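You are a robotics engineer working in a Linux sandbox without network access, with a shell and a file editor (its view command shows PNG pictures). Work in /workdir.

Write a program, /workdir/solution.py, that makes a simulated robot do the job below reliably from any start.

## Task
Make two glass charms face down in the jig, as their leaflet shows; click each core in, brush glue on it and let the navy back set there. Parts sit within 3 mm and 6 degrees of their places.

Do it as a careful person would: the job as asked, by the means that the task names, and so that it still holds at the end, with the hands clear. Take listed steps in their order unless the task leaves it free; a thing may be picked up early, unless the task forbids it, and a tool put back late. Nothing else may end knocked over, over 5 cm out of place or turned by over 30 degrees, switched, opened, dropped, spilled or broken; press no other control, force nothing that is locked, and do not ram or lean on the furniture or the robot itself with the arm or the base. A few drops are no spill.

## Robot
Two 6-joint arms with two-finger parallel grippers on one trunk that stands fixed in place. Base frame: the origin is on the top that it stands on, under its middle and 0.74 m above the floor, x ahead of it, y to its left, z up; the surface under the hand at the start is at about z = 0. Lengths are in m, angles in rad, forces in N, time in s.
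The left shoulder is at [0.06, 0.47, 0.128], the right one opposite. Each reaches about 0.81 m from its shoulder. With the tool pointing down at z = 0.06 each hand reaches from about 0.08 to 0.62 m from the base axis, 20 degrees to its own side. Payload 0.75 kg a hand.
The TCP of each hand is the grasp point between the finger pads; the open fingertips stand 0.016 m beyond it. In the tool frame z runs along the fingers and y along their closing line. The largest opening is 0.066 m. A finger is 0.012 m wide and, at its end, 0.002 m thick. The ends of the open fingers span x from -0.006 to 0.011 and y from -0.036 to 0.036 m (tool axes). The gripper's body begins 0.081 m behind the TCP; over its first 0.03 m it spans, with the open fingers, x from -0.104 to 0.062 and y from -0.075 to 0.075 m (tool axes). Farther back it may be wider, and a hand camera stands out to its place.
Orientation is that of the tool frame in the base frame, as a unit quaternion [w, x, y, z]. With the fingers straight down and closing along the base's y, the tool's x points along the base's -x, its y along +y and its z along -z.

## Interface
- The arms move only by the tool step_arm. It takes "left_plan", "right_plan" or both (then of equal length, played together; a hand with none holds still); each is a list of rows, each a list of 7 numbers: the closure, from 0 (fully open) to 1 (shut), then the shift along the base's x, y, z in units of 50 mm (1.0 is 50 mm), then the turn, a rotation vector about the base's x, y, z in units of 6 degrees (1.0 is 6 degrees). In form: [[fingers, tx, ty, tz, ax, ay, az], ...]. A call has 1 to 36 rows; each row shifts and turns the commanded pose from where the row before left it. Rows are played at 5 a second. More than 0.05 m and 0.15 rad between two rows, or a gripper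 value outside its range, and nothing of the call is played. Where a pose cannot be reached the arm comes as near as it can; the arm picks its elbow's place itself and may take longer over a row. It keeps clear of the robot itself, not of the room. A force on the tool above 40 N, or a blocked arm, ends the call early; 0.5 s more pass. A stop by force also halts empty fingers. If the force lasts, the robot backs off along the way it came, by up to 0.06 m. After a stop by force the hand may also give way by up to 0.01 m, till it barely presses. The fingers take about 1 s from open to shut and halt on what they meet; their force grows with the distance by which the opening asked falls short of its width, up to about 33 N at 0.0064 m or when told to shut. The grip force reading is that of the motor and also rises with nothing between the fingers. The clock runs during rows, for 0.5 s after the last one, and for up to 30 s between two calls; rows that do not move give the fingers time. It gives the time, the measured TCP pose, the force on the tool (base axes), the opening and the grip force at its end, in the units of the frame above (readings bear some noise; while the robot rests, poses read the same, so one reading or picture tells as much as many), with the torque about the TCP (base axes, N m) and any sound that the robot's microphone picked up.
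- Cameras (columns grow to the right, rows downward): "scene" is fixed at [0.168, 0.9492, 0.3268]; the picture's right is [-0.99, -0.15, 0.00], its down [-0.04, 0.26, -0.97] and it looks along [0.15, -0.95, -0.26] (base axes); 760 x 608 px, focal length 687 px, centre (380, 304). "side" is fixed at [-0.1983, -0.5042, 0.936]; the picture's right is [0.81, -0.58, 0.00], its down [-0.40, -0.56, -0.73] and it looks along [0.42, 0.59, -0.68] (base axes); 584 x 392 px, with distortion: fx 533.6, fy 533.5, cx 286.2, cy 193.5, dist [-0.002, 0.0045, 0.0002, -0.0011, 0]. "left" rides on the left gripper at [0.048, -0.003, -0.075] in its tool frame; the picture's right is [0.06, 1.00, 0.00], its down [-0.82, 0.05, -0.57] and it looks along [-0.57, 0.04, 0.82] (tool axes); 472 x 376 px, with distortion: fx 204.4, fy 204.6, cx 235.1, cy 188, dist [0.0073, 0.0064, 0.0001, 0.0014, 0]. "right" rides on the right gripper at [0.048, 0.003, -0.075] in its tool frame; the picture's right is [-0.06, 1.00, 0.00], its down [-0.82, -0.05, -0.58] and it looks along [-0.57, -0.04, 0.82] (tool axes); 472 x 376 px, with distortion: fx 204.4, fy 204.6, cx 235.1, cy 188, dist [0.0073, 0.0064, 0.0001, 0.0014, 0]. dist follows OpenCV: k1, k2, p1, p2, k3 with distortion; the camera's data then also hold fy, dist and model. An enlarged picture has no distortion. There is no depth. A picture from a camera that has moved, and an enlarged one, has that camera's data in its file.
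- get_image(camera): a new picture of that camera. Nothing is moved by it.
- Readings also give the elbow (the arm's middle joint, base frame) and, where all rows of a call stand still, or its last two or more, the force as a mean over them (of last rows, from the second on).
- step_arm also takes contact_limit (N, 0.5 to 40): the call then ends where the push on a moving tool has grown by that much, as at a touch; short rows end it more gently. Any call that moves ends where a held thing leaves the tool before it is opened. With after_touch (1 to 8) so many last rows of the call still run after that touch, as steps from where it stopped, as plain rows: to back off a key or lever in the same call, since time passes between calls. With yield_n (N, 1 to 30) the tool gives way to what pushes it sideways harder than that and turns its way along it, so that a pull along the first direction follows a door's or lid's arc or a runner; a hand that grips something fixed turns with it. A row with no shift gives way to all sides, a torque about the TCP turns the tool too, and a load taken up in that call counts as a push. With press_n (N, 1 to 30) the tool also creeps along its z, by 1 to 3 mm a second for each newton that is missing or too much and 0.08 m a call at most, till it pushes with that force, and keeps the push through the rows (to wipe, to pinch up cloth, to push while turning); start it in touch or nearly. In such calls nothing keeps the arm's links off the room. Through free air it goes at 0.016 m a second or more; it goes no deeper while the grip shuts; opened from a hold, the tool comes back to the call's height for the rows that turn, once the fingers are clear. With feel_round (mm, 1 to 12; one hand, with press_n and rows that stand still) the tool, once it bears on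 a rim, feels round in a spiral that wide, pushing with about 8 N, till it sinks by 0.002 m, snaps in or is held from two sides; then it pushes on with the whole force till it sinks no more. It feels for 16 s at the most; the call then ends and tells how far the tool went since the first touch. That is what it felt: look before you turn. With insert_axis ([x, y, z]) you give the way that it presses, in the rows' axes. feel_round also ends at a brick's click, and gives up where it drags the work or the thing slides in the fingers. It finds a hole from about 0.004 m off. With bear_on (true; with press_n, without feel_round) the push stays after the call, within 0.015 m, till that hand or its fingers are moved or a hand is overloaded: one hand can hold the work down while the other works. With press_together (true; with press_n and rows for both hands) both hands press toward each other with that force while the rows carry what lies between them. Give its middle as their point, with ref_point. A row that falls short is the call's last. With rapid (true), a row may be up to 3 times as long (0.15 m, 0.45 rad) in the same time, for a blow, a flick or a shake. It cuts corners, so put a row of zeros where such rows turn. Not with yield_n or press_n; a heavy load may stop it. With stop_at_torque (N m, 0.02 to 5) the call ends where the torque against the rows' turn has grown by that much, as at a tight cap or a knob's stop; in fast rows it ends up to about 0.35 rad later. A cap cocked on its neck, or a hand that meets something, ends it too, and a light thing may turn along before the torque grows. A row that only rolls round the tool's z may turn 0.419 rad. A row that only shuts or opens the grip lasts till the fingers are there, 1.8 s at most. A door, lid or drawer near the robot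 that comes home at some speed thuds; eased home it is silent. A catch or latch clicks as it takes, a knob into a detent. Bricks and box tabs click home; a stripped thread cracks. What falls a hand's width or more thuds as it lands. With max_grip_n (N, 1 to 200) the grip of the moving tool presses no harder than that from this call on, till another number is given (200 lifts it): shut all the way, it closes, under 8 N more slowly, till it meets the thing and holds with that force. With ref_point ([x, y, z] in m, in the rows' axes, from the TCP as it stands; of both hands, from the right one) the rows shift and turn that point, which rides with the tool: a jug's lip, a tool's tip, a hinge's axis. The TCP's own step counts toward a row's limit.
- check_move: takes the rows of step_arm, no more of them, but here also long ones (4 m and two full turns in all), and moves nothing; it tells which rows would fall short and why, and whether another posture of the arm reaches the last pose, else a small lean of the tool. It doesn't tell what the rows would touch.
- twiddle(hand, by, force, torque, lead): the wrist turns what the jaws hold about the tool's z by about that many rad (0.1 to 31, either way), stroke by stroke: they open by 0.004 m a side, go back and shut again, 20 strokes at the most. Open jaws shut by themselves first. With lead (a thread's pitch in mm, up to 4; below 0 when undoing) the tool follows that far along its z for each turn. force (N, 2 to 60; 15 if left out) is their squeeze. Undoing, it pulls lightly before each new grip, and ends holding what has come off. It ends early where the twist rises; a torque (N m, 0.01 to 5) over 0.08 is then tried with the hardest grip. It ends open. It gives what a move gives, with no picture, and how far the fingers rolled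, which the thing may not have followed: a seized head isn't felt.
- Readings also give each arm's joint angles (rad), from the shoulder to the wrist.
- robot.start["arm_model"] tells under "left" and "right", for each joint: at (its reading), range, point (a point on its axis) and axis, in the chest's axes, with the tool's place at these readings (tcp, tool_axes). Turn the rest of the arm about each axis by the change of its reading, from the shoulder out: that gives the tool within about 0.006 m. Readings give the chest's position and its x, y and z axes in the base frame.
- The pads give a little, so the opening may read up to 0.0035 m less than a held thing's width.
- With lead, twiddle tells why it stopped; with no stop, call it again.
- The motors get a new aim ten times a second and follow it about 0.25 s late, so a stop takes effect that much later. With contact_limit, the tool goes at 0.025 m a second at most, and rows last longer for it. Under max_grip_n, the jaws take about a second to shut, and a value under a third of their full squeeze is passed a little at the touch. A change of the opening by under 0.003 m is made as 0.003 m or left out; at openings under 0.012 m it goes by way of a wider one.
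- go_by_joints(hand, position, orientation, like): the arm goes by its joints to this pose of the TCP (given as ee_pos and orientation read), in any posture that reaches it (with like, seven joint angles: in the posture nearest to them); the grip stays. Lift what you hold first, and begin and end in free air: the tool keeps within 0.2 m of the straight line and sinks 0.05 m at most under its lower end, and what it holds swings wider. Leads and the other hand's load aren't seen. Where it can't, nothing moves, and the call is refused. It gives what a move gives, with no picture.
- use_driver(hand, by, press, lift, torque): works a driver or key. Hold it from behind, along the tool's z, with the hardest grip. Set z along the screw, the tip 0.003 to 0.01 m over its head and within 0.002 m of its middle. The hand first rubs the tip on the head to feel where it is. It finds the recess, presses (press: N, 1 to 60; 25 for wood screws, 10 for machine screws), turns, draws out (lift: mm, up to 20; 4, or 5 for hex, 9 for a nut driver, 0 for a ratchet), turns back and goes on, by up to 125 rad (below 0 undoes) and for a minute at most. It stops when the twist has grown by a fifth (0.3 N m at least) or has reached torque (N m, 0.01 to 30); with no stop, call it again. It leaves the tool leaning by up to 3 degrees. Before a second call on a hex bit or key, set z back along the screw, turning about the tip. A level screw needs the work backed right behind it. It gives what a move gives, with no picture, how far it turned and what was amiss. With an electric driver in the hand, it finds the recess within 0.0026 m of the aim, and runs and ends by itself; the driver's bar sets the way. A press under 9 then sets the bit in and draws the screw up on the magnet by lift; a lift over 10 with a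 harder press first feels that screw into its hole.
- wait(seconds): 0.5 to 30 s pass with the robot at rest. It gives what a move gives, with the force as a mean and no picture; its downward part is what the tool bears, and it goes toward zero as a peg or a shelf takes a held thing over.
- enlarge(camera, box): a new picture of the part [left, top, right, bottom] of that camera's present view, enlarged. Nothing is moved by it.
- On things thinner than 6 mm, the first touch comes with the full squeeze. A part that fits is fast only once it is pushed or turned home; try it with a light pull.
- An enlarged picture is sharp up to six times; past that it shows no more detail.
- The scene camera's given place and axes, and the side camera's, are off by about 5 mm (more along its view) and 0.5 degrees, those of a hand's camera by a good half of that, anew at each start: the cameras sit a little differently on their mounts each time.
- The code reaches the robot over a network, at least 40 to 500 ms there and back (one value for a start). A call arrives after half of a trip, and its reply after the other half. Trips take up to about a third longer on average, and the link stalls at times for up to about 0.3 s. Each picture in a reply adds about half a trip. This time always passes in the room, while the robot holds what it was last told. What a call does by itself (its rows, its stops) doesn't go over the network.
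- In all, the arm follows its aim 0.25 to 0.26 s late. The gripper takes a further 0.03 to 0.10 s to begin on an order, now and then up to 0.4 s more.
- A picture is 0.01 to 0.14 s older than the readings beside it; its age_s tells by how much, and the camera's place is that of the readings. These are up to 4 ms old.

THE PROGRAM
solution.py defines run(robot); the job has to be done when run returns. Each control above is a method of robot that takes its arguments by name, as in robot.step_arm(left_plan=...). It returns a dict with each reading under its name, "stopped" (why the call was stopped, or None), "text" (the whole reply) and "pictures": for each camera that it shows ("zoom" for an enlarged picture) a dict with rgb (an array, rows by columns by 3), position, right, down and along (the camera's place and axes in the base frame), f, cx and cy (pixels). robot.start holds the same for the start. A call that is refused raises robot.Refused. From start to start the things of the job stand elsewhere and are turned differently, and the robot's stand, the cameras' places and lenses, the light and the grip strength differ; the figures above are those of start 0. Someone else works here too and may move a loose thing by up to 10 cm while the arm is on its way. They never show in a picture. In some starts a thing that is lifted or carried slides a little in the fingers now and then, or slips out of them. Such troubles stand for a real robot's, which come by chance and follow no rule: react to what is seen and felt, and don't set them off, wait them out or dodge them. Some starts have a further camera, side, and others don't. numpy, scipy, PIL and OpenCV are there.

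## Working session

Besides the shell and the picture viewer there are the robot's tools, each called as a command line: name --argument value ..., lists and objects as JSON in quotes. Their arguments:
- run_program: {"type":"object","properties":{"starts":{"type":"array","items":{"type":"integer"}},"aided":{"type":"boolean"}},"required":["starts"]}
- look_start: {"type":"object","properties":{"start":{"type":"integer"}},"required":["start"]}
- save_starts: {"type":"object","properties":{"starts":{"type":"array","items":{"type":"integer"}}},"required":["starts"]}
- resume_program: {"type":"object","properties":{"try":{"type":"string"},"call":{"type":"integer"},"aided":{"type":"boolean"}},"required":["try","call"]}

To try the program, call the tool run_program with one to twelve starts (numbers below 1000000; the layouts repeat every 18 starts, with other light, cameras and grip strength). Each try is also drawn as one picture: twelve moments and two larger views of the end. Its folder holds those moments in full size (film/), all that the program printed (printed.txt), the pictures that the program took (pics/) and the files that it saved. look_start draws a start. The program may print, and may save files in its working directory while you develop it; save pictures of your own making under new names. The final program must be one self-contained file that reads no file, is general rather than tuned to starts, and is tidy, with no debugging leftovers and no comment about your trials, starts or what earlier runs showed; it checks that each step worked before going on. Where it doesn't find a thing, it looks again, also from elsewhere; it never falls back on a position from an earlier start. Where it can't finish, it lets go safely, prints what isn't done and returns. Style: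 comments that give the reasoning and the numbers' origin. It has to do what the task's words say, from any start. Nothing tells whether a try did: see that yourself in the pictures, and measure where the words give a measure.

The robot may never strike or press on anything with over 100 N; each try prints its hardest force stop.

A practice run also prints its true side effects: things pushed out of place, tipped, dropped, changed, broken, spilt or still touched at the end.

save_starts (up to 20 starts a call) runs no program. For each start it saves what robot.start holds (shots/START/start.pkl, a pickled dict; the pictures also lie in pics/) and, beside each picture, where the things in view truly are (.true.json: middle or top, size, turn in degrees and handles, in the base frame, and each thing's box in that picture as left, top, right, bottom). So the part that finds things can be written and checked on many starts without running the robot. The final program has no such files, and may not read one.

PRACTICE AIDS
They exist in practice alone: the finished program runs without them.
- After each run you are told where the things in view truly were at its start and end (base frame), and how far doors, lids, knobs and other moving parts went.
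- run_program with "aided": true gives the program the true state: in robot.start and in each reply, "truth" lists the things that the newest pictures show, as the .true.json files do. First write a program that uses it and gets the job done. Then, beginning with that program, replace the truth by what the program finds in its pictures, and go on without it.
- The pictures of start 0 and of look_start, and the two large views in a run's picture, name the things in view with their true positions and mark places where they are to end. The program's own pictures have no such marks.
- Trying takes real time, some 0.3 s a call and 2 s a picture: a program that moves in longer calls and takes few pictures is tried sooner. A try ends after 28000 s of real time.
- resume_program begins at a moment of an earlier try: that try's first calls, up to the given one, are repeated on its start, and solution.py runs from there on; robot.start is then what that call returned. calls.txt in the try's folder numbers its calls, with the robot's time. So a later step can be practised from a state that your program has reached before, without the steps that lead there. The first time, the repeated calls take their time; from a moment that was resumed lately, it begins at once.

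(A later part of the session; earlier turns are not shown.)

```bash
cd /workdir && cat src/30_find.py
```

```text
# ---------------------------------------------------------------- finding things

# Tones (see `tones`) against the grey table's.
GREY, BROWN, CORK, GREEN = (0, 0, 0), (-0.5, 0.25, 0.15), (0, 0.25, 0.4), (-0.4, -0.2, 0.15)
WHITE, WOOD, BEECH, BRASS = (0.6, 0, 0), (0.1, 0.15, 0.3), (0.1, 0.25, 0.45), (-0.4, 0.2, 0.5)
DISC_TONES = {GLASS: (-0.35, 0, 0.15), PICTURE: WHITE, CORE: (0.45, 0.07, 0.27), BACK: (-0.15, 0, -0.03)}
# And those of the top layer in a bezel, against the nest's cork.
TONES_IN_BEZEL = {GLASS: (-0.25, -0.18, -0.4), PICTURE: (0.7, -0.24, -0.41), CORE: (0.6, -0.18, -0.21),
                  BACK: (-0.2, -0.24, -0.49)}


def tones(rgb):
    """Log brightness, redness and yellowness: light and colour cast only add to these."""
    r, g, b = np.moveaxis(np.log(np.asarray(rgb, np.float32) + 8), -1, 0)
    return np.stack([(r + g + b) / 3, r - g, g - b], -1)


class Map:
    """What the views show of the level plane at height z, seen from straight above."""

    def __init__(self, views, z, low, high, step):
        self.low, self.step = np.array(low[:2], float), step
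        xs, ys = (np.arange(a, b, step) for a, b in zip(low[:2], high[:2]))
        self.points = np.stack(np.meshgrid(xs, ys, [z], indexing="ij"), -1)[:, :, 0]
        total, weights = 0, 0
        for view in views:
            camera = view.camera
            uv, ray = view.pixels(camera, self.points), camera.p - self.points
            free = view.free(uv) & (ray @ camera.R[:, 2] < 0)
            if not free.any():
                continue
            seen = tones(view.sample(uv))
            # Near and steep views show the plane best.
            weight = free * (ray[..., 2] ** 3 / (ray ** 2).sum(-1) ** 2) ** 4
            seen[..., 0] -= np.median(seen[free][:, 0])   # each picture has its own exposure
            total, weights = total + seen * weight[..., None], weights + weight
        weights = weights + np.zeros(self.points.shape[:2])
        self.seen = weights > 0
        self.tones = (total / np.maximum(weights, 1e-30)[..., None] + np.zeros(3)).astype(np.float32)
        if self.seen.any():
            self.tones[~self.seen] = np.median(self.tones[self.seen], 0)

    def match(self, drawing, radius, yaws, where=True):
        """The pose at which a drawing fits best, and their correlation there."""
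        half = int(radius / self.step) + 1
        line = np.arange(-half, half + 1) * self.step
        grid = np.stack(np.meshgrid(line, line, [0], indexing="ij"), -1)[:, :, 0]
        # Shadows change the brightness, so the colours count more.
        weights = np.float32([0.4, 1, 1])
        image = cv2.copyMakeBorder(self.tones * weights, *[half] * 4, cv2.BORDER_REPLICATE)
        best = (None, -1)
        for yaw in yaws:
            local = grid @ turn(Z * yaw) / MM
            drawn = np.full(grid.shape, np.nan, np.float32)
            for area, tone in drawing(local[..., 0], local[..., 1]):
                drawn[area] = tone
            mask = np.isfinite(drawn[..., 0]).astype(np.float32)
            drawn = np.nan_to_num(drawn - np.nanmean(drawn, (0, 1))) * weights
            sums = cv2.filter2D(np.dstack([image, (image ** 2).sum(-1)]), -1, mask)
            # A small floor under the variance keeps blank stretches from matching by chance.
            variance = sums[..., 3] - (sums[..., :3] ** 2).sum(-1) / mask.sum() + 0.002 * mask.sum()
            product = sum(cv2.filter2D(image[..., c], -1, drawn[..., c]) for c in range(3))
            score = (product / np.sqrt(variance * (drawn ** 2).sum()))[half:-half, half:-half]
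            score = np.where(where & self.seen, score, -1)
            at = np.unravel_index(score.argmax(), score.shape)
            if score[at] > best[1]:
                best = (flat(*self.points[at][:2], 0, yaw), score[at])
        return best

    def rings(self, radius):
        """For each place, the share of a disc's outline around it along which an edge runs."""
        slopes = np.gradient(self.tones * np.float32([0.6, 1, 1]), self.step / MM, axis=(0, 1))
        # Squared as complex numbers, slopes that rise and fall across the same line are alike.
        edges = ((slopes[0] + 1j * slopes[1]) ** 2).sum(-1)
        edges *= cv2.erode(self.seen.astype(np.uint8), np.ones((3, 3))) / (np.abs(edges) + 0.03 ** 2)
        half = int((1.1 * radius + 2 * MM) / self.step)
        line = np.arange(-half, half + 1) * self.step
        best = 0
        # A disc that leans looks squashed or drawn out; that hides a little doubt, so it scores less.
        for squash, angle in [(1, 0), *product((0.78, 0.89, 1.08), np.arange(0, 180, 22.5) * DEG)]:
            around = (line[:, None] + 1j * line) * np.exp(-1j * angle)
            ring = np.exp(-0.5 * ((np.hypot(around.real / squash, around.imag) - radius) / (0.7 * MM)) ** 2)
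            across = np.arctan2(around.imag, around.real / squash ** 2) + angle
            kernel = ring * np.exp(2j * across) / ring.sum()
            score = sum(cv2.filter2D(part(edges).astype(np.float32), -1, part(kernel).astype(np.float32),
                                     borderType=cv2.BORDER_CONSTANT) for part in (np.real, np.imag))
            best = np.maximum(best, score - 0.3 * abs(1 - squash))
        return best


def jig_drawing(x, y):
    nest = np.hypot(x, np.abs(y) - NEST_Y / MM)
    return [((np.abs(x) < 50) & (np.abs(y) < 80), GREY), ((np.abs(x) < 40) & (np.abs(y) < 80), BROWN),
            ((nest > 16.5) & (nest < 30), CORK)]


def board_drawing(side, lying):
    """A board (side 1: the left one) with those of its discs that still lie on it."""
    def drawing(x, y):
        areas = [((np.abs(x) < 113) & (np.abs(y) < 76), GREY), ((np.abs(x) < 107.5) & (np.abs(y) < 70), WOOD),
                 ((np.abs(x) < 102) & (np.abs(y) < 64.5), GREEN),
                 (np.hypot(x - 74, y - side * 38) < 30, np.nan)]      # the sample, or the brush
        for disc, tone in DISC_TONES.items():
            place = disc.place(side) / MM
            away = np.hypot(x - place[0], y - place[1])
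            areas += [(away < 24, np.nan)] + [(away < 17, tone)] * (disc in lying)
        return areas
    return drawing


def bezel_drawing(x, y):
    away = np.hypot(x, y)
    return [(away < 28, GREY), ((away > 17.25) & (away < 21.5), BRASS)]


def leaflet_drawing(x, y):
    """The foot of the leaflet, which is 0.42 m wide and leans away."""
    return [((np.abs(x) < 16) & (np.abs(y) < 200), GREY), ((x > 0) & (x < 16) & (np.abs(y) < 200), WHITE)]


def table_edge_drawing(x, y):
    """The top and its border, to both sides of where a disc may lie."""
    beside = (np.abs(y) > 25) & (np.abs(y) < 55) & (x > 2)
    return [(beside & (x < 22), GREY), (beside & (x < TABLE_BORDER / MM), BEECH)]


def tones_at(view, points):
    """The tones at these points, and which of them the view shows."""
    uv = view.pixels(view.camera, points)
    return tones(view.sample(uv.reshape(-1, uv.shape[-2], 2))).reshape(points.shape), view.free(uv)


def likeliest_turn(pose, score, within):
    """The pose turned by the degree that scores best within so many either way, and that score."""
    score = np.where(np.abs((np.arange(360) + 180) % 360 - 180) <= within, score, -1)
    return pose @ Pose(turn(Z * score.argmax() * DEG)), score.max()


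def find_tab(views, bezel, within):
    """The bezel's pose with x along its dark brown tab, and how clearly the tab stands out."""
    # Points down the middle of the stem and the head, and how far beside them the tab ends.
    reach, half = np.array([[23.5, 26, 28.5, 31, 34, 35, 38], [4, 4.5, 5, 5, 7, 7.5, 6.5]]) * MM
    local = np.stack([np.stack([reach, k * half + j * MM, 0 * reach + TAB_TOP], 1)
                      for k, j in ((-1, 0), (0, -1), (0, 1), (1, 0))])
    points = np.stack([bezel @ Pose(turn(Z * a * DEG)) @ local for a in range(360)])
    total, count = 0, 0
    for view in views:
        seen, free = tones_at(view, points)
        # The table and the jig are lighter than the tab, and the mat is greener.
        pale, free = seen @ [1, -1.5, 0], free.all(1)
        # It differs from both sides; the edge of a shadow or a board differs from one only.
        contrast = np.minimum(pale[:, 0], pale[:, 3]) - pale[:, 1:3].mean(1)
        total, count = total + (contrast.clip(0, 0.6) * free).sum(1), count + free.sum(1)
    return likeliest_turn(bezel, gaussian_filter1d(total / np.maximum(count, 4), 2, mode="wrap"), within)


def read_print(view, back):
    """The light and dark of a back's flower print, on rings about its middle."""
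    seen, free = tones_at(view, back @ (np.arange(5, 17)[:, None, None] * MM * spokes(360) + BACK.height * Z))
    rings = seen[..., 0] - gaussian_filter1d(seen[..., 0], 20, mode="wrap")    # less the shadows
    rings = gaussian_filter1d(rings * free, 1.5, mode="wrap")
    return rings / (np.linalg.norm(rings) + 1e-9)


def find_print(view, back, known, within):
    """The back's pose turned so that its print matches a known one, and their correlation."""
    score = np.fft.irfft((np.fft.rfft(read_print(view, back)) * np.fft.rfft(known).conj()).sum(0))
    return likeliest_turn(back, score, within)


def features(view, pose, height):
    radii = np.array([12, 14, 16, 17.3, 18.55])[:, None, None] * MM
    seen, free = tones_at(view, pose @ (radii * spokes(90) + height * Z))
    seen = seen[:, free.all(0)]
    grain = np.abs(np.diff(seen[:3, :, 0], axis=1)).mean()
    step = np.median(np.linalg.norm(seen[4] - seen[3], axis=1))
    return np.median(seen[1:3, :, 2]), np.median(seen[4, :, 2]), grain, step


def fit_in_bezel(view, disc, bezel):
    """A disc's pose in or on a bezel, or None if it isn't there."""
    seat = Pose(p=disc.seat * Z)
    fit = Fit([view], disc.in_bezel(seat), bezel, spread(0.6 + (disc is BACK), 0, 0))
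    note("fits", fit)  # dev
    pose, support, seated = fit.pose @ seat, fit.support, fit.support
    # Up to 6 mm off the middle it hangs with one edge on the rim; farther off it lies level across that.
    rise = max(BEZEL_HEIGHT + disc.dome / 3 - disc.seat, 0)
    for off, lift, slope, doubt in ((1.8, 0.5, 0.5, 0.4), (4, 0.8, 0.8, 1), (7.5, 1, 0, 1.3), (14, 1, 0, 2.5)):
        for high in spokes(12 if support < 0.9 or off < 2 else 0):
            hung = Pose(turn(np.cross(high, Z) * slope * rise / disc.radius), seat.p + lift * rise * Z + off * MM * high)
            fit = Fit([view], disc.in_bezel(hung), bezel, spread(doubt, 0.3, 0))
            on_rim = (bezel.inverse() @ fit.pose @ hung).p @ high > BEZEL_MOUTH - disc.radius
            if on_rim and fit.support > max(support, seated + 0.05):
                pose, support = fit.pose @ hung, fit.support
    print("   in bezel", round(seated, 2), round(support, 2))  # dev
    if disc is not GLASS:
        # The discs are all of a size, so it takes the colour to tell one from the one under it.
        face, cork = (np.median(seen[free], 0) for seen, free in (
            tones_at(view, pose @ (np.array([6, 9, 12])[:, None, None] * MM * spokes(30) + disc.height * Z)),
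            tones_at(view, bezel @ (np.array([25, 27])[:, None, None] * MM * spokes(60)))))
        own, under = (np.linalg.norm((face - cork - TONES_IN_BEZEL[d]) * [0.3, 1, 1])
                      for d in (disc, DISCS[DISCS.index(disc) - 1]))
        if under < own:
            return None
    # An empty bezel has rings that give the glass's outline a support of up to 0.55.
    return pose if support > 0.62 else None


def fit_resting(views, part, place):
    """The best fit of a part near a place, be it level or leaning on something."""
    # The table, a board, the jig's base, and its nests or a pedestal.
    levels = np.array([0, 8, 12, 19]) * MM
    guesses = [flat(*place[:2], level + part.dome * (level < 19 * MM)) for level in levels]
    guesses += [Pose(turn(axis * tilt), (*place[:2], level + part.radius * np.sin(tilt) + part.dome / 3))
                for tilt in (13 * DEG, 26 * DEG) for level in levels[:3] for axis in spokes(8)]
    best = None
    for guess in guesses:
        fit = Fit(views, part.outline, guess, spread(3, 1.5, 2.5))
        if best is None or fit.support > best.support:
            best = fit
        if best.support > 0.88:
            break
    return Fit(views, part.outline, best.pose, spread(1, 1.5, 2))
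```

```bash
cd /workdir && cat src/40_arm.py src/50_room.py
```

```text
# ---------------------------------------------------------------- the arm

class Trouble(Exception):
    """Something went otherwise than planned."""


class Dropped(Trouble):
    """The held thing has left the fingers."""


class Lost(Trouble):
    """A trouble that trying again won't mend."""


class Missing(Trouble):
    """A thing isn't where it was last seen."""


def read_pose(reply, hand):
    return Pose(Rotation.from_quat(np.roll(reply[hand + "_orientation"], -1)).as_matrix(),
                reply[hand + "_ee_pos"])


class Arm:
    """The left arm. The poses that go in and out are true ones, not the motors' readings."""
    OPEN = 66 * MM
    GRID = 0.1 * MM      # the commanded position is kept to this step, so rows are whole steps

    def __init__(self, robot):
        self.robot, self.model, self.closure = robot, Model(robot.start), 0.0
        self.chain, self.snaps = self.model.chain, 0
        # What each joint loses when it turns round (rad); a first figure that each lift corrects.
        self.slack = np.array([0, 27, 15, 0, 7, 0]) * 1e-3
        self.take(robot.start)

    def take(self, reply):
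        self.reply, self.gap = reply, reply["left_finger_gap"]
        self.snaps += "snap" in str(reply.get("heard"))
        self.q = self.chain.refined(read_pose(reply, "left"),
                                    np.array(reply["left_joint angles"])[self.chain.used])

    @property
    def hand(self):
        return self.model.hand(self.q)

    def outward(self, point):
        """The heading from the shoulder to a point."""
        away = point - self.chain.points[0]
        return np.arctan2(away[1], away[0])

    def angles(self, goal, elbow=0.55):
        """The readings that belong to a pose with the elbow up, or None if it is out of reach.

        A nearly straight elbow or wrist can't set the hand finely and makes the force reading wild.
        """
        heading = self.outward(goal.p)
        roll = np.arctan2(-goal.R[0, 1], goal.R[1, 1]) - heading
        q = self.chain.inverse(self.model.foot.inverse() @ goal, [-heading, 0.2, 1.5, 0, 1.4, wrap(roll)])
        if q is None:
            return None
        q = wrap(q - self.model.offsets)
        in_range = (q > self.chain.low + 0.08).all() and (q < self.chain.high - 0.08).all()
        return q if in_range and q[2] > elbow and q[4] > 0.25 else None

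    def play(self, poses, turning=True, **options):
        """Rows that lead from the first of these commanded poses through the others."""
        places = np.round(np.array([pose.p - poses[0].p for pose in poses]) / self.GRID) * self.GRID
        rows = [[self.closure, *(shift / (50 * MM)), *(turning * turn_between(a.R, b.R) / (6 * DEG))]
                for shift, a, b in zip(np.diff(places, axis=0), poses, poses[1:])]
        for first in range(0, len(rows), 36):
            try:
                self.take(self.robot.step_arm(left_plan=np.array(rows[first:first + 36]).tolist(), **options))
            except self.robot.Refused as refusal:
                raise Trouble(f"a move was refused: {refusal}")
            if "left the tool" in (self.reply["stopped"] or ""):
                raise Dropped("the held thing has left the fingers")
            if self.reply["stopped"]:
                return False
        return True

    def shift(self, *legs, **options):
        """Moves without turning; each leg is a shift and the number of rows for it."""
        steps = [np.zeros(3)] + [np.asarray(by) / rows for by, rows in legs for _ in range(rows)]
        return self.play([Pose(p=p) for p in np.cumsum(steps, 0)], False, **options)

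    def follow(self, way):
        """Goes through these joint angles, in rows of some 35 mm and 0.125 rad at most."""
        poses = [self.chain.forward(way[0])]
        for a, b in zip(way, way[1:]):
            fine = [self.chain.forward(q) for q in np.linspace(a, b, 9)]
            rows = 8 * max(max(np.linalg.norm(v.p - u.p) / 0.035, np.linalg.norm(turn_between(u.R, v.R)) / 0.125)
                           for u, v in zip(fine, fine[1:]))
            poses += [self.chain.forward(q) for q in np.linspace(a, b, int(rows) + 2)[1:]]
        if not self.play(poses):
            raise Trouble("the arm was stopped on its way: " + str(self.reply["stopped"]))
        if np.linalg.norm(self.chain.forward(self.q).p - poses[-1].p) > 0.05:
            raise Trouble("the arm fell short")

    def open(self, gap=OPEN, rows=3):
        self.closure = 1 - gap / self.OPEN
        self.shift((np.zeros(3), rows))

    def shut(self, force):
        self.closure = 1.0
        self.shift((np.zeros(3), 1), max_grip_n=force)

    def look(self, point=None, width=None):
        """A picture: the whole of it, or so wide a stretch around a point."""
        if point is None:
            reply = self.robot.get_image(camera="left")
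        else:
            whole = self.robot.start["pictures"]["left"]
            size = np.array(np.shape(whole["rgb"])[1::-1], float)
            local = self.model.camera(self.q).inverse() @ point
            box = size * np.clip(whole["f"] * width / local[2] / size[1], 1 / 6, 1)
            middle = [whole["cx"], whole["cy"]] + whole["f"] * local[:2] / local[2]
            corner = np.clip(middle - box / 2, 0, size - box)
            reply = self.robot.enlarge(camera="left", box=np.r_[corner, corner + box].tolist())
        return View(next(iter(reply["pictures"].values())), self.model, self.q, self.gap)

    def come_down(self, by):
        """Shifts by this much, ending in a slow, slanted descent.

        The joints stick anywhere within some millimetres of their command. Coming from the
        same side each time, with every joint still moving, they stop within about 0.4 mm.
        """
        sideways = unit(np.cross(Z, self.hand.p - self.chain.points[0]))
        run_up = 20 * MM * Z + 7 * MM * sideways
        last = 3 * MM * unit(run_up)
        if not self.shift((by + run_up, 2), (last - run_up, 3), (-last, 12), (np.zeros(3), 3)):
            raise Trouble("the hand met something: " + str(self.reply["stopped"]))

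    def settle(self, point, place, within):
        """Brings a point of the hand down to a place, as often as it takes; returns the last miss."""
        # The first descent can end 5 mm low, so it stops well above.
        self.come_down(place + 7 * MM * Z - self.hand @ point)
        free = self.reply["left_contact_force"][2]
        for attempt in range(15):
            # Later misses are mostly scatter, so they are only partly made up for.
            self.come_down((place - self.hand @ point) * (1 if attempt < 2 else 0.6))
            miss = place - self.hand @ point
            if np.linalg.norm(miss / within) < min(1.1 + 0.1 * attempt, 1.6):
                return miss
            # In free air this reading scatters by 2 N.
            if miss[2] < -1.5 * MM and self.reply["left_contact_force"][2] > free + 7:
                raise Trouble("the hand rests on something")
        raise Trouble("the hand doesn't come to rest at its place")

    def depart(self, by):
        """Goes straight by this much after a descent.

        Left alone, the wrist would start before the stickier shoulder and elbow and drag the
        fingertips 5 mm off the line. So each joint that turns round first takes up its slack,
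        the shoulder with a little to spare: by itself it lifts nearly straight.
        Returns what each joint has lost.
        """
        start, q = self.chain.forward(self.q), self.q
        way = [q]
        for share in np.linspace(0, 1, 2 + int(np.linalg.norm(by) / (6 * MM)))[1:]:
            step = self.chain.inverse(start.shifted(share * by), way[-1])
            if step is None:
                break
            way.append(step)
        sense = np.sign(way[-1] - q)
        falling = np.sign(self.chain.inverse(start.shifted(-MM * Z), q) - q)
        slack = sense * (sense != falling) * (self.slack + [0, 0.004, 0, 0, 0, 0])
        way = [q, q + slack / 2] + [step + slack for step in way]
        if not self.play([self.chain.forward(step) for step in way]):
            raise Trouble("the hand was held back: " + str(self.reply["stopped"]))
        return (way[-1] - self.q) * sense

    def rise(self, by):
        self.slack += 0.3 * (np.clip(self.depart(by * Z), self.slack / 2, self.slack * 1.5) - self.slack)


# ---------------------------------------------------------------- knowing the room

# Places and leans of the tool from which the hand camera sees the whole work top.
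SURVEY = [(0.28, 0.08, 0.24, 0), (0.17, 0.10, 0.25, 0), (0.19, 0.30, 0.25, 0),
          (0.30, 0.36, 0.25, 0), (0.39, 0.33, 0.25, 10), (0.35, 0.10, 0.25, 15)]
TOP_LOW, TOP_HIGH = (0.02, -0.24), (0.62, 0.62)
# Looks at the jig: headings and leans that turn each wrist joint over a wide range, and distances
# from which it fills the picture. The close ones come last, when the errors are roughly known.
JIG_LOOKS = [(0, -15, 0.21), (-90, -20, 0.21), (-140, 5, 0.21), (-170, -20, 0.19), (-100, 10, 0.21),
             (-45, -25, 0.19), (5, 10, 0.21), (50, -20, 0.19), (90, 0, 0.19), (20, -5, 0.16),
             (-50, 10, 0.18), (-70, -5, 0.15)]


class Block:
    """Something standing on the table: a rectangle with a rounded border, up to a height."""

    def __init__(self, pose, half, radius, top):
        self.back, self.half, self.radius, self.top = pose.inverse(), np.array(half) * MM, radius * MM, top * MM

    def distance(self, points):
        local = self.back @ points
        beside = np.linalg.norm((np.abs(local[..., :2]) - self.half).clip(0), axis=-1) - self.radius
        return np.maximum(beside, local[..., 2] - self.top)


class Slope:
    """The leaflets, which stand in a row and lean back by 32 degrees."""

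    def __init__(self, foot):
        self.foot, self.out = foot.p, foot.R @ [-np.cos(32 * DEG), 0, np.sin(32 * DEG)]

    def distance(self, points):
        return (points - self.foot) @ self.out


def clearance(obstacles, points):
    return min(obstacle.distance(points).min() for obstacle in obstacles)


class Routes:
    """The easiest ways for a disc that is slid over a top, from its place to all others."""
    STEP = 3 * MM

    def __init__(self, start, radius, firm, yielding):
        line = np.arange(-0.2, 0.62, self.STEP)
        self.points = np.stack(np.meshgrid(line, line, [start[2]], indexing="ij"), -1)[:, :, 0]

        def room(obstacles, height):
            free = np.min([obstacle.distance(self.points + height * Z) for obstacle in obstacles], 0) > 0
            return (distance_transform_edt(free) - distance_transform_edt(~free)) * self.STEP

        # It keeps on its top and off what is firm; where it must, it shoves aside what yields.
        # The gripper's body likes to keep away from what is tall.
        cost = (1 + 1e4 * ((room(firm, 2 * MM) < radius) | (room(firm, -2 * MM) > -8 * MM))
                + ((radius + 10 * MM - room(firm + yielding, 2 * MM)).clip(0) / (3 * MM)) ** 2
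                + ((0.15 - room(firm + yielding, 0.11)).clip(0) / 0.03) ** 2)
        self.total = np.full(cost.shape, np.inf)
        self.total[self.cell(start)] = 0
        for _ in range(sum(cost.shape)):
            self.total = np.minimum(self.total, cv2.erode(self.total, None) + cost)

    def cell(self, place):
        return tuple(np.round((place - self.points[0, 0])[:2] / self.STEP).astype(int))

    def effort(self, end):
        return self.total[self.cell(end)]

    def way(self, end):
        """Places some 15 mm apart, the last one being the end."""
        cells = [self.cell(end)]
        while self.total[cells[-1]] > 0:
            i, j = cells[-1]
            cells.append(min(((i + a, j + b) for a in (0, -1, 1) for b in (0, -1, 1)), key=lambda c: self.total[c]))
        smooth = gaussian_filter1d(self.points[tuple(np.transpose(cells))], 2, axis=0, mode="nearest")
        return np.vstack([smooth[4:-2:4][::-1], end])


class Calibration:
    """Learns the arm's errors, and where the jig and the boards lie, from their edges in pictures."""

    def __init__(self, model):
        self.model, self.x = model, np.zeros(len(Model.SPREAD))
        self.first, self.edges, self.fingers = [], [], []

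    def add_thing(self, guess):
        self.first.append(guess)
        self.x = np.r_[self.x, 0, 0, 0]
        return len(self.first) - 1

    def pose(self, thing, x=None):
        along, across, yaw = (self.x if x is None else x)[len(Model.SPREAD):].reshape(-1, 3)[thing]
        return self.first[thing].nudged(np.array([along, across, 0, 0, 0, yaw]))

    def misfit(self, x):
        self.model.set(x)
        # The arm's own scatter blurs the things' edges, but not the fingers'.
        return np.concatenate([m.misfit(self.pose(thing, x).inverse() @ m.view.camera) / 3
                               for thing, m in self.edges] + [m.misfit(self.model.mount) for m in self.fingers])

    def adjust(self, softness, rounds=3):
        """Fits all edges so far; returns their median misfit."""
        sigma = np.r_[Model.SPREAD, [0.03, 0.03, 0.1] * len(self.first)]
        self.x = least_squares(self.misfit, sigma, softness, self.x, rounds)
        return np.median(np.abs(self.misfit(self.x)))

    def add_view(self, thing, view, outline, guess, doubt):
        fit = Fit([view], outline, guess, doubt)
        if fit.support > 0.6:
            self.edges.append((thing, fit.matches[0]))
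        return fit.support > 0.6

    def add_fingers(self, view):
        for reach in (16, 8, 4, 2.5):
            self.fingers = [Matches(view, self.model.mount, finger_outline(view.gap), reach, masked=False)]
            self.adjust(reach / 4, 2)
```

```bash
cd /workdir && cat src/60_bench.py
```

```text
# ---------------------------------------------------------------- the bench

SIDES = (1, -1)     # the left and the right nest, each with its board
SIDE_NAMES = {1: "left", -1: "right"}
HOVER = 35 * MM


def note(*_): pass  # dev
class Bench:
    """The left arm, what it knows of the things on the table, and its ways between them."""

    def __init__(self, robot):
        self.robot, self.arm = robot, Arm(robot)
        self.jig, self.leaflet, self.boards = None, None, {}
        self.table_edge = flat(-1, 0, 0)                # it is looked for only if it is needed
        self.stacks = {side: [] for side in SIDES}      # what lies on each nest
        self.lying = {}                                 # (part, side): where it was last seen
        self.unsure = set()                             # those of them that need a close look
        self.held = None                                # the held part with its side, and its pose in the tool frame
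        self.brush = None                               # its pose in the tool frame while it is held
        self.flowers = None                             # the print of a back that lay on its stand

    def nest(self, side, jig=None):
        return (jig or self.jig) @ flat(0, side * NEST_Y, NEST_TOP)

    def stand(self, disc, side):
        return self.boards[side] @ Pose(p=disc.place(side))

    def on_stand(self, disc, side):
        pose = self.lying.get((disc, side))
        return pose is not None and np.linalg.norm(pose.p - self.stand(disc, side).p) < 8 * MM

    def fixed(self):
        """What can't be moved, beginning with the table, the trunk with its foot, and the arm's own foot."""
        found = [Block(self.table_edge @ flat(1, 0, 0), (1000, 1000), 0, 0), Block(Pose(), (0, 0), 32, 1000),
                 Block(Pose(), (0, 0), 59, 85), Block(flat(*self.arm.chain.points[0][:2], 0), (0, 0), 76, 170)]
        if self.leaflet:
            found.append(Slope(self.leaflet))
        if self.jig:
            found += [Block(self.jig, (40, 80), 0, 12), Block(self.jig, (12, 104), 0, 7)]
            for side in SIDES:
                found.append(Block(self.nest(side), (0, 0), 30, 0))
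                found += [Block(self.nest(side).shifted(self.jig.R @ pin), (0, 0), 2, 6) for pin in PINS]
                if self.stacks[side]:
                    found.append(Block(self.nest(side), (0, 0), 21.5, 7.8))
        return found

    def fixtures(self):
        """All that stands on the table, but for the loose parts."""
        found = self.fixed()
        for side, board in self.boards.items():
            found.append(Block(board, (107.5, 70), 0, 8))
            found += [Block(self.stand(disc, side), (0, 0), 16.3 if disc is GLASS else 12, 0) for disc in DISCS]
            if side > 0:
                found.append(Block(board @ SAMPLE_ON_BOARD, (0, 0), 25, 25))
            else:
                found.append(Block(board @ BRUSH_ON_BOARD, (0, 0), 19, 46))
                if self.brush is None:
                    found.append(Block(board @ BRUSH_ON_BOARD, (0, 0), 12, 124))
        return found

    def obstacles(self, but=None, spare=0):
        return self.fixtures() + [Block(pose, (0, 0), part.radius / MM + spare, part.height / MM)
                                  for (part, side), pose in self.lying.items() if (part, side) != but]

    # -------- moving about

    def raised(self, pose, height):
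        """The angles for a pose lifted to a height, leaning outward as far as the reach needs, or None."""
        axis = unit(np.cross(pose.p - self.arm.chain.points[0], Z))
        for lean in np.arange(0, 41, 4) * DEG:
            q = self.arm.angles(Pose(turn(axis * lean) @ pose.R, (*pose.p[:2], max(height, pose.p[2]))))
            if q is not None:
                return q
        return None

    def go(self, goal):
        """Up, across and down to a pose in free air, over the lowest way that is clear."""
        arm, obstacles = self.arm, self.obstacles()
        points = np.vstack([finger_points(arm.gap), BODY_POINTS])
        if self.brush:
            points = np.vstack([points, self.brush @ (np.linspace(BRUSH_TIP, BRUSH_TOP, 12)[:, None] * Z)])
        start = arm.hand
        # Near the trunk or the leaflet the hand has no room to turn; then it does so closer to its shoulder.
        roomy = arm.chain.points[0] * [1, 1, 0] + [0.11, -0.22, 0]
        for detour in ([], [Pose(start.R, roomy), Pose(goal.R, roomy)]):
            for height in (0.06, 0.09, 0.13, 0.17, 0.21, 0.26):
                up = [arm.q] + [self.raised(start, z) for z in np.arange(height, start.p[2], -0.04)[::-1]]
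                down = [self.raised(goal, z) for z in [*np.arange(height, goal.p[2], -0.04), 0]]
                across = [up[-1]] + [self.raised(pose, height) for pose in detour] + [down[0]]
                if any(q is None for q in up + across + down):
                    continue
                room = [clearance(obstacles, arm.model.hand(q) @ points)
                        for a, b in zip(across, across[1:]) for q in np.linspace(a, b, 25)]
                # The arm trails and sags by up to 15 mm on its way.
                if min(room) > max(min(25 * MM, room[0] - 3 * MM, room[-1] - 3 * MM), 15 * MM):
                    return arm.follow(up + across[1:-1] + down)
        raise Trouble("there is no clear way")

    def hover(self, goal):
        """Comes to rest at a pose; a second short move takes out the first one's 2 degrees of lag."""
        arm, above = self.arm, goal.shifted(10 * MM * Z)
        if arm.angles(above) is None:
            raise Trouble("a place is out of reach")
        if np.linalg.norm(arm.hand.p - goal.p) > 0.04 or np.linalg.norm(turn_between(arm.hand.R, goal.R)) > 0.3:
            self.go(above)
        arm.follow([arm.q, arm.angles(above)])
        arm.come_down(goal.p - arm.hand.p)

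    def possible(self, goal, gap, obstacles, margin, elbow=0.7):
        """Whether the hand can come down to this pose, with the fingers clear by a margin."""
        if clearance(obstacles, goal @ finger_points(gap)) < margin or clearance(obstacles, goal @ BODY_POINTS) < 12 * MM:
            return False
        return (self.arm.angles(goal, elbow) is not None
                and self.arm.angles(goal.shifted((HOVER + 15 * MM) * Z)) is not None)

    def orientations(self, place, swing=0):
        """Headings and leans for the tool at a place, the easiest first."""
        heading = self.arm.outward(place) + swing * DEG
        options = sorted(((yaw, lean) for yaw in range(-180, 180, 15) for lean in range(-35, 46, 5)),
                         key=lambda o: abs(o[0]) / 40 + abs(o[1]) / 5)
        return [(heading + yaw * DEG, lean * DEG) for yaw, lean in options]

    def look_at(self, place, width, swing=0):
        """A picture of so wide a stretch, from as near and as straight above as there is room for."""
        arm, obstacles = self.arm, self.obstacles()
        if arm.closure:
            arm.open(rows=2)
        for distance in width / 2 + np.array([0, 0.04, 0.09]):
            for yaw, lean in self.orientations(place, swing):
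                R = pointing(yaw, lean)
                goal = Pose(R, place - R @ (FINGERTIPS + distance * Z))
                if (clearance(obstacles, goal @ np.vstack([finger_points(arm.OPEN), BODY_POINTS])) > 20 * MM
                        and arm.angles(goal, 0.75) is not None):
                    self.go(goal)
                    return arm.look(place, width)
        raise Trouble("there is no room to look at a place")

    # -------- getting to know the table

    def prepare(self):
        """Parks the right arm, learns the left arm's errors and finds the things."""
        right = read_pose(self.robot.start, "right").p
        if right[1] > -0.3:
            way = np.array([0.33, -0.40, 0.26]) - right
            rows = int(np.linalg.norm(way) / 0.03) + 1
            self.robot.step_arm(right_plan=[[0, *(way / rows / (50 * MM)).tolist(), 0, 0, 0]] * rows)
        self.arm.open(rows=1)
        views = self.survey()
        calibration = Calibration(self.arm.model)
        self.learn_at_jig(calibration, views)
        # The boards lie far apart, so they show how the arm's foot is tilted.
        things = {side: calibration.add_thing(self.find_board(views, side, DISCS)) for side in SIDES}
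        for view in views:
            for thing, outline in [(0, jig_outline)] + [(thing, board_outline) for thing in things.values()]:
                if np.linalg.norm(view.camera.p - calibration.pose(thing).p) < 0.45:
                    calibration.add_view(thing, view, outline, calibration.pose(thing), spread(2, 2, 0.7, 1))
        calibration.adjust(2, 2)
        # Edges are found to a few tenths of a pixel; a larger misfit means a wrong model.
        if calibration.adjust(0.3) > 0.3:
            raise Trouble("the pictures of the jig and the boards don't agree")
        self.jig = calibration.pose(0)
        self.boards = {side: calibration.pose(thing) for side, thing in things.items()}
        self.lying = {(disc, side): self.stand(disc, side) for disc in DISCS for side in SIDES}
        note("cal", calibration.x, self.jig.R, self.jig.p)  # dev
        self.find_leaflet(views)
        self.find_bezels(views)
        note("state", self)  # dev

    def survey(self):
        views = []
        for x, y, z, lean in SURVEY:
            self.go(Pose(pointing(0, lean * DEG), (x, y, z)))
            views.append(self.arm.look())
        return views

    def learn_at_jig(self, calibration, views):
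        arm = self.arm
        found = [Map([view], NEST_TOP, TOP_LOW, TOP_HIGH, 4 * MM).match(
            jig_drawing, 0.1, np.arange(-90, 90, 6) * DEG) for view in views]
        self.jig, score = max(found, key=lambda f: f[1])
        if score < 0.55:
            raise Trouble("the jig isn't in sight")
        calibration.add_thing(self.jig)
        for yaw, lean, distance in JIG_LOOKS:
            middle = self.jig @ (NEST_TOP * Z)
            camera = pointing(self.jig.yaw + yaw * DEG, lean * DEG) @ arm.model.mount.R
            goal = Pose(camera, middle - distance * camera[:, 2]) @ arm.model.mount.inverse()
            if arm.angles(goal) is None:
                continue
            self.go(goal)
            view = arm.look(middle, 0.2)
            guess, _ = Map([view], NEST_TOP, middle - 0.13, middle + 0.13, 1.5 * MM).match(
                jig_drawing, 0.1, self.jig.yaw + np.arange(-12, 13, 3) * DEG)
            if calibration.add_view(0, view, jig_outline, guess, spread(5, 5, 2, 2)):
                calibration.adjust(3, 2)
                self.jig = calibration.pose(0)
        if len(calibration.edges) < len(JIG_LOOKS) / 2:
            raise Trouble("the jig isn't seen well enough")
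        calibration.add_fingers(arm.look(arm.hand @ (5 * MM * Z), 0.075))

    def find_board(self, views, side, discs, where=lambda points: True):
        plan = Map(views, 8 * MM, TOP_LOW, TOP_HIGH, 3 * MM)
        board, score = plan.match(board_drawing(side, discs), 0.136, np.arange(-180, 180, 6) * DEG, where(plan.points))
        if score < 0.45:
            raise Trouble("a board isn't in sight")
        nearest = sorted(views, key=lambda view: np.linalg.norm(view.camera.p - board.p))[:3]
        return Fit(nearest, board_outline, board, spread(3, 0, 0, 2.5)).pose

    def find_boards_again(self):
        """Someone may have moved a board, with what lies on it."""
        views = self.survey()
        for side, old in self.boards.items():
            discs = [disc for disc in DISCS if self.on_stand(disc, side)]
            new = self.find_board(views, side, discs, lambda points: np.linalg.norm(points - old.p, axis=-1) < 0.15)
            # An emptied board looks the same when turned round.
            if abs(wrap(new.yaw - old.yaw)) > np.pi / 2:
                new = new @ flat(0, 0, 0, np.pi)
            print("board", side, (new.p - old.p) * 1e3, round(wrap(new.yaw - old.yaw) / DEG))  # dev
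            self.boards[side] = new
            for disc in discs:
                self.lying[disc, side] = self.stand(disc, side)

    def find_leaflet(self, views):
        self.leaflet, score = Map(views, 0, TOP_LOW, TOP_HIGH, 3 * MM).match(
            leaflet_drawing, 0.201, np.arange(-30, 31, 2) * DEG)
        if score < 0.5:
            raise Trouble("the leaflet isn't in sight")

    def find_ledges(self, place):
        """Poses on the edge of the top at a place, with their x axes pointing inward."""
        if place[2] > 0:
            board = min(self.boards.values(), key=lambda board: np.linalg.norm(board.p - place))
            return [board @ flat(0, 0, BOARD_TOP, quarter * np.pi / 2) @ flat(-out * MM, along * MM, 0)
                    for quarter, (out, half) in enumerate([(107.5, 70), (70, 107.5)] * 2)
                    for along in np.arange(35 - half, half - 34, 10)]
        # The table's near edge is free midway between the trunk and the arm's foot.
        middle = np.array([-0.06, self.arm.chain.points[0][1] / 2, 0])
        plan = Map([self.look_at(middle, 0.22)], 0, middle - [0.12, 0.09, 0], middle + [0.1, 0.09, 0], 1 * MM)
        note("pic")  # dev
        edge, score = plan.match(table_edge_drawing, 0.06, np.arange(-8, 9) * DEG,
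                                 np.abs(plan.points[..., 1] - middle[1]) < 2 * MM)
        print("  table edge", edge.p * 1e3, round(edge.yaw / DEG), round(score, 2))  # dev
        if score < 0.6:
            raise Trouble("the table's edge isn't in sight")
        self.table_edge = edge
        return [edge]

    def unclaimed(self, points, but, apart):
        """Which of these places lie before the leaflet and apart from the round things that are known."""
        known = [pose.p for key, pose in self.lying.items() if key != but]
        known += [self.nest(side).p for side in SIDES if self.stacks[side] or but is None]
        known += [self.boards[1] @ SAMPLE_ON_BOARD.p, self.boards[-1] @ BRUSH_ON_BOARD.p]
        free = (self.leaflet.inverse() @ points)[..., 0] < -15 * MM
        for place in known:
            free &= np.linalg.norm((points - place)[..., :2], axis=-1) > apart
        return free

    def find_bezels(self, views):
        """The two likeliest places; a close look will tell whether bezels lie there."""
        plan = Map(views, 5 * MM, TOP_LOW, TOP_HIGH, 1.5 * MM)
        where, found = self.unclaimed(plan.points, None, 22 * MM), []
        for _ in SIDES:
            found.append(plan.match(bezel_drawing, 0.029, [0], where)[0])
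            where &= np.linalg.norm(plan.points - found[-1].p, axis=-1) > 30 * MM
        for side, bezel in zip(SIDES, sorted(found, key=lambda bezel: -bezel.p[1])):
            self.lying[BEZEL, side] = bezel
            self.unsure.add((BEZEL, side))

    def find_turn(self, part, views, pose, within=180):
        """The pose turned as a bezel's tab or a back's print shows it, or None if they aren't seen.

        The other discs look the same however they are turned.
        """
        if part is BEZEL:
            pose, contrast = find_tab(views, pose, within)
            # Half hidden by a finger it scores about 0.35, and seems turned by some degrees.
            return pose if contrast > (0.45 if self.held else 0.2) else None
        if part is BACK and self.flowers is not None:
            pose, correlation = max((find_print(view, pose, self.flowers, within) for view in views), key=lambda f: f[1])
            print("  print", round(correlation, 2))  # dev
            return pose if correlation > 0.4 else None
        return pose

    def examine(self, part, side, place):
        """Looks at a place from two sides; notes the part's pose if it lies there."""
        views = [self.look_at(place * [1, 1, 0] + 10 * MM * Z, 0.11, swing) for swing in (30, -30)]
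        fit = max((fit_resting([view], part, place) for view in views), key=lambda fit: fit.support)
        note("fits", fit)  # dev
        print("  examine", part.name, fit.pose.p * 1e3, round(fit.pose.slant / DEG), round(fit.support, 2), np.array(features(fit.views[0], fit.pose, part.height)))  # dev
        # Where the turn can't be seen, it most likely is what it was.
        pose = self.find_turn(part, views, fit.pose @ flat(0, 0, 0, self.lying[part, side].yaw - fit.pose.yaw))
        if fit.support < 0.72 or pose is None or not self.unclaimed(pose.p, (part, side), 8 * MM):
            return False
        self.lying[part, side] = pose
        self.unsure.discard((part, side))
        return True

    def search(self, part, side):
        """Looks for a part where it was, then around there, then over the whole work top."""
        last = self.lying[part, side].p * [1, 1, 0]
        if self.examine(part, side, last):
            return
        self.find_boards_again()
        grid = [np.array([x, y, 0]) for x in (0.14, 0.27, 0.40) for y in np.arange(-0.12, 0.53, 0.128)]
        grid.sort(key=lambda middle: np.linalg.norm(middle - last))
        # A plain disc scores over 0.8 and a printed one about 0.5; faint rings come last but for those nearby.
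        looks = [(self.lying[part, side].p * [1, 1, 0], 0.35), *((m, 0.5) for m in grid), *((m, 0.35) for m in grid)]
        tried = []
        for middle, faintest in looks:
            view = self.look_at(middle, 0.22)
            note("pic")  # dev
            plans = [Map([view], z, middle - 0.12, middle + 0.12, 0.7 * MM) for z in (3 * MM, 11 * MM, 20 * MM)]
            scores = np.stack([plan.rings(part.radius) for plan in plans])
            points = np.stack([plan.points for plan in plans])
            scores *= self.unclaimed(points, (part, side), 10 * MM)
            for _ in range(4):
                for place in tried:
                    scores *= np.linalg.norm((points - place)[..., :2], axis=-1) > 12 * MM
                print("  ring", points.reshape(-1, 3)[scores.argmax()] * 1e3, scores.max().round(2))  # dev
                if scores.max() < faintest:
                    break
                tried.append(points.reshape(-1, 3)[scores.argmax()])
                if self.examine(part, side, tried[-1]):
                    return
        raise Lost(f"the {SIDE_NAMES[side]} {part.name} is nowhere to be seen")
```

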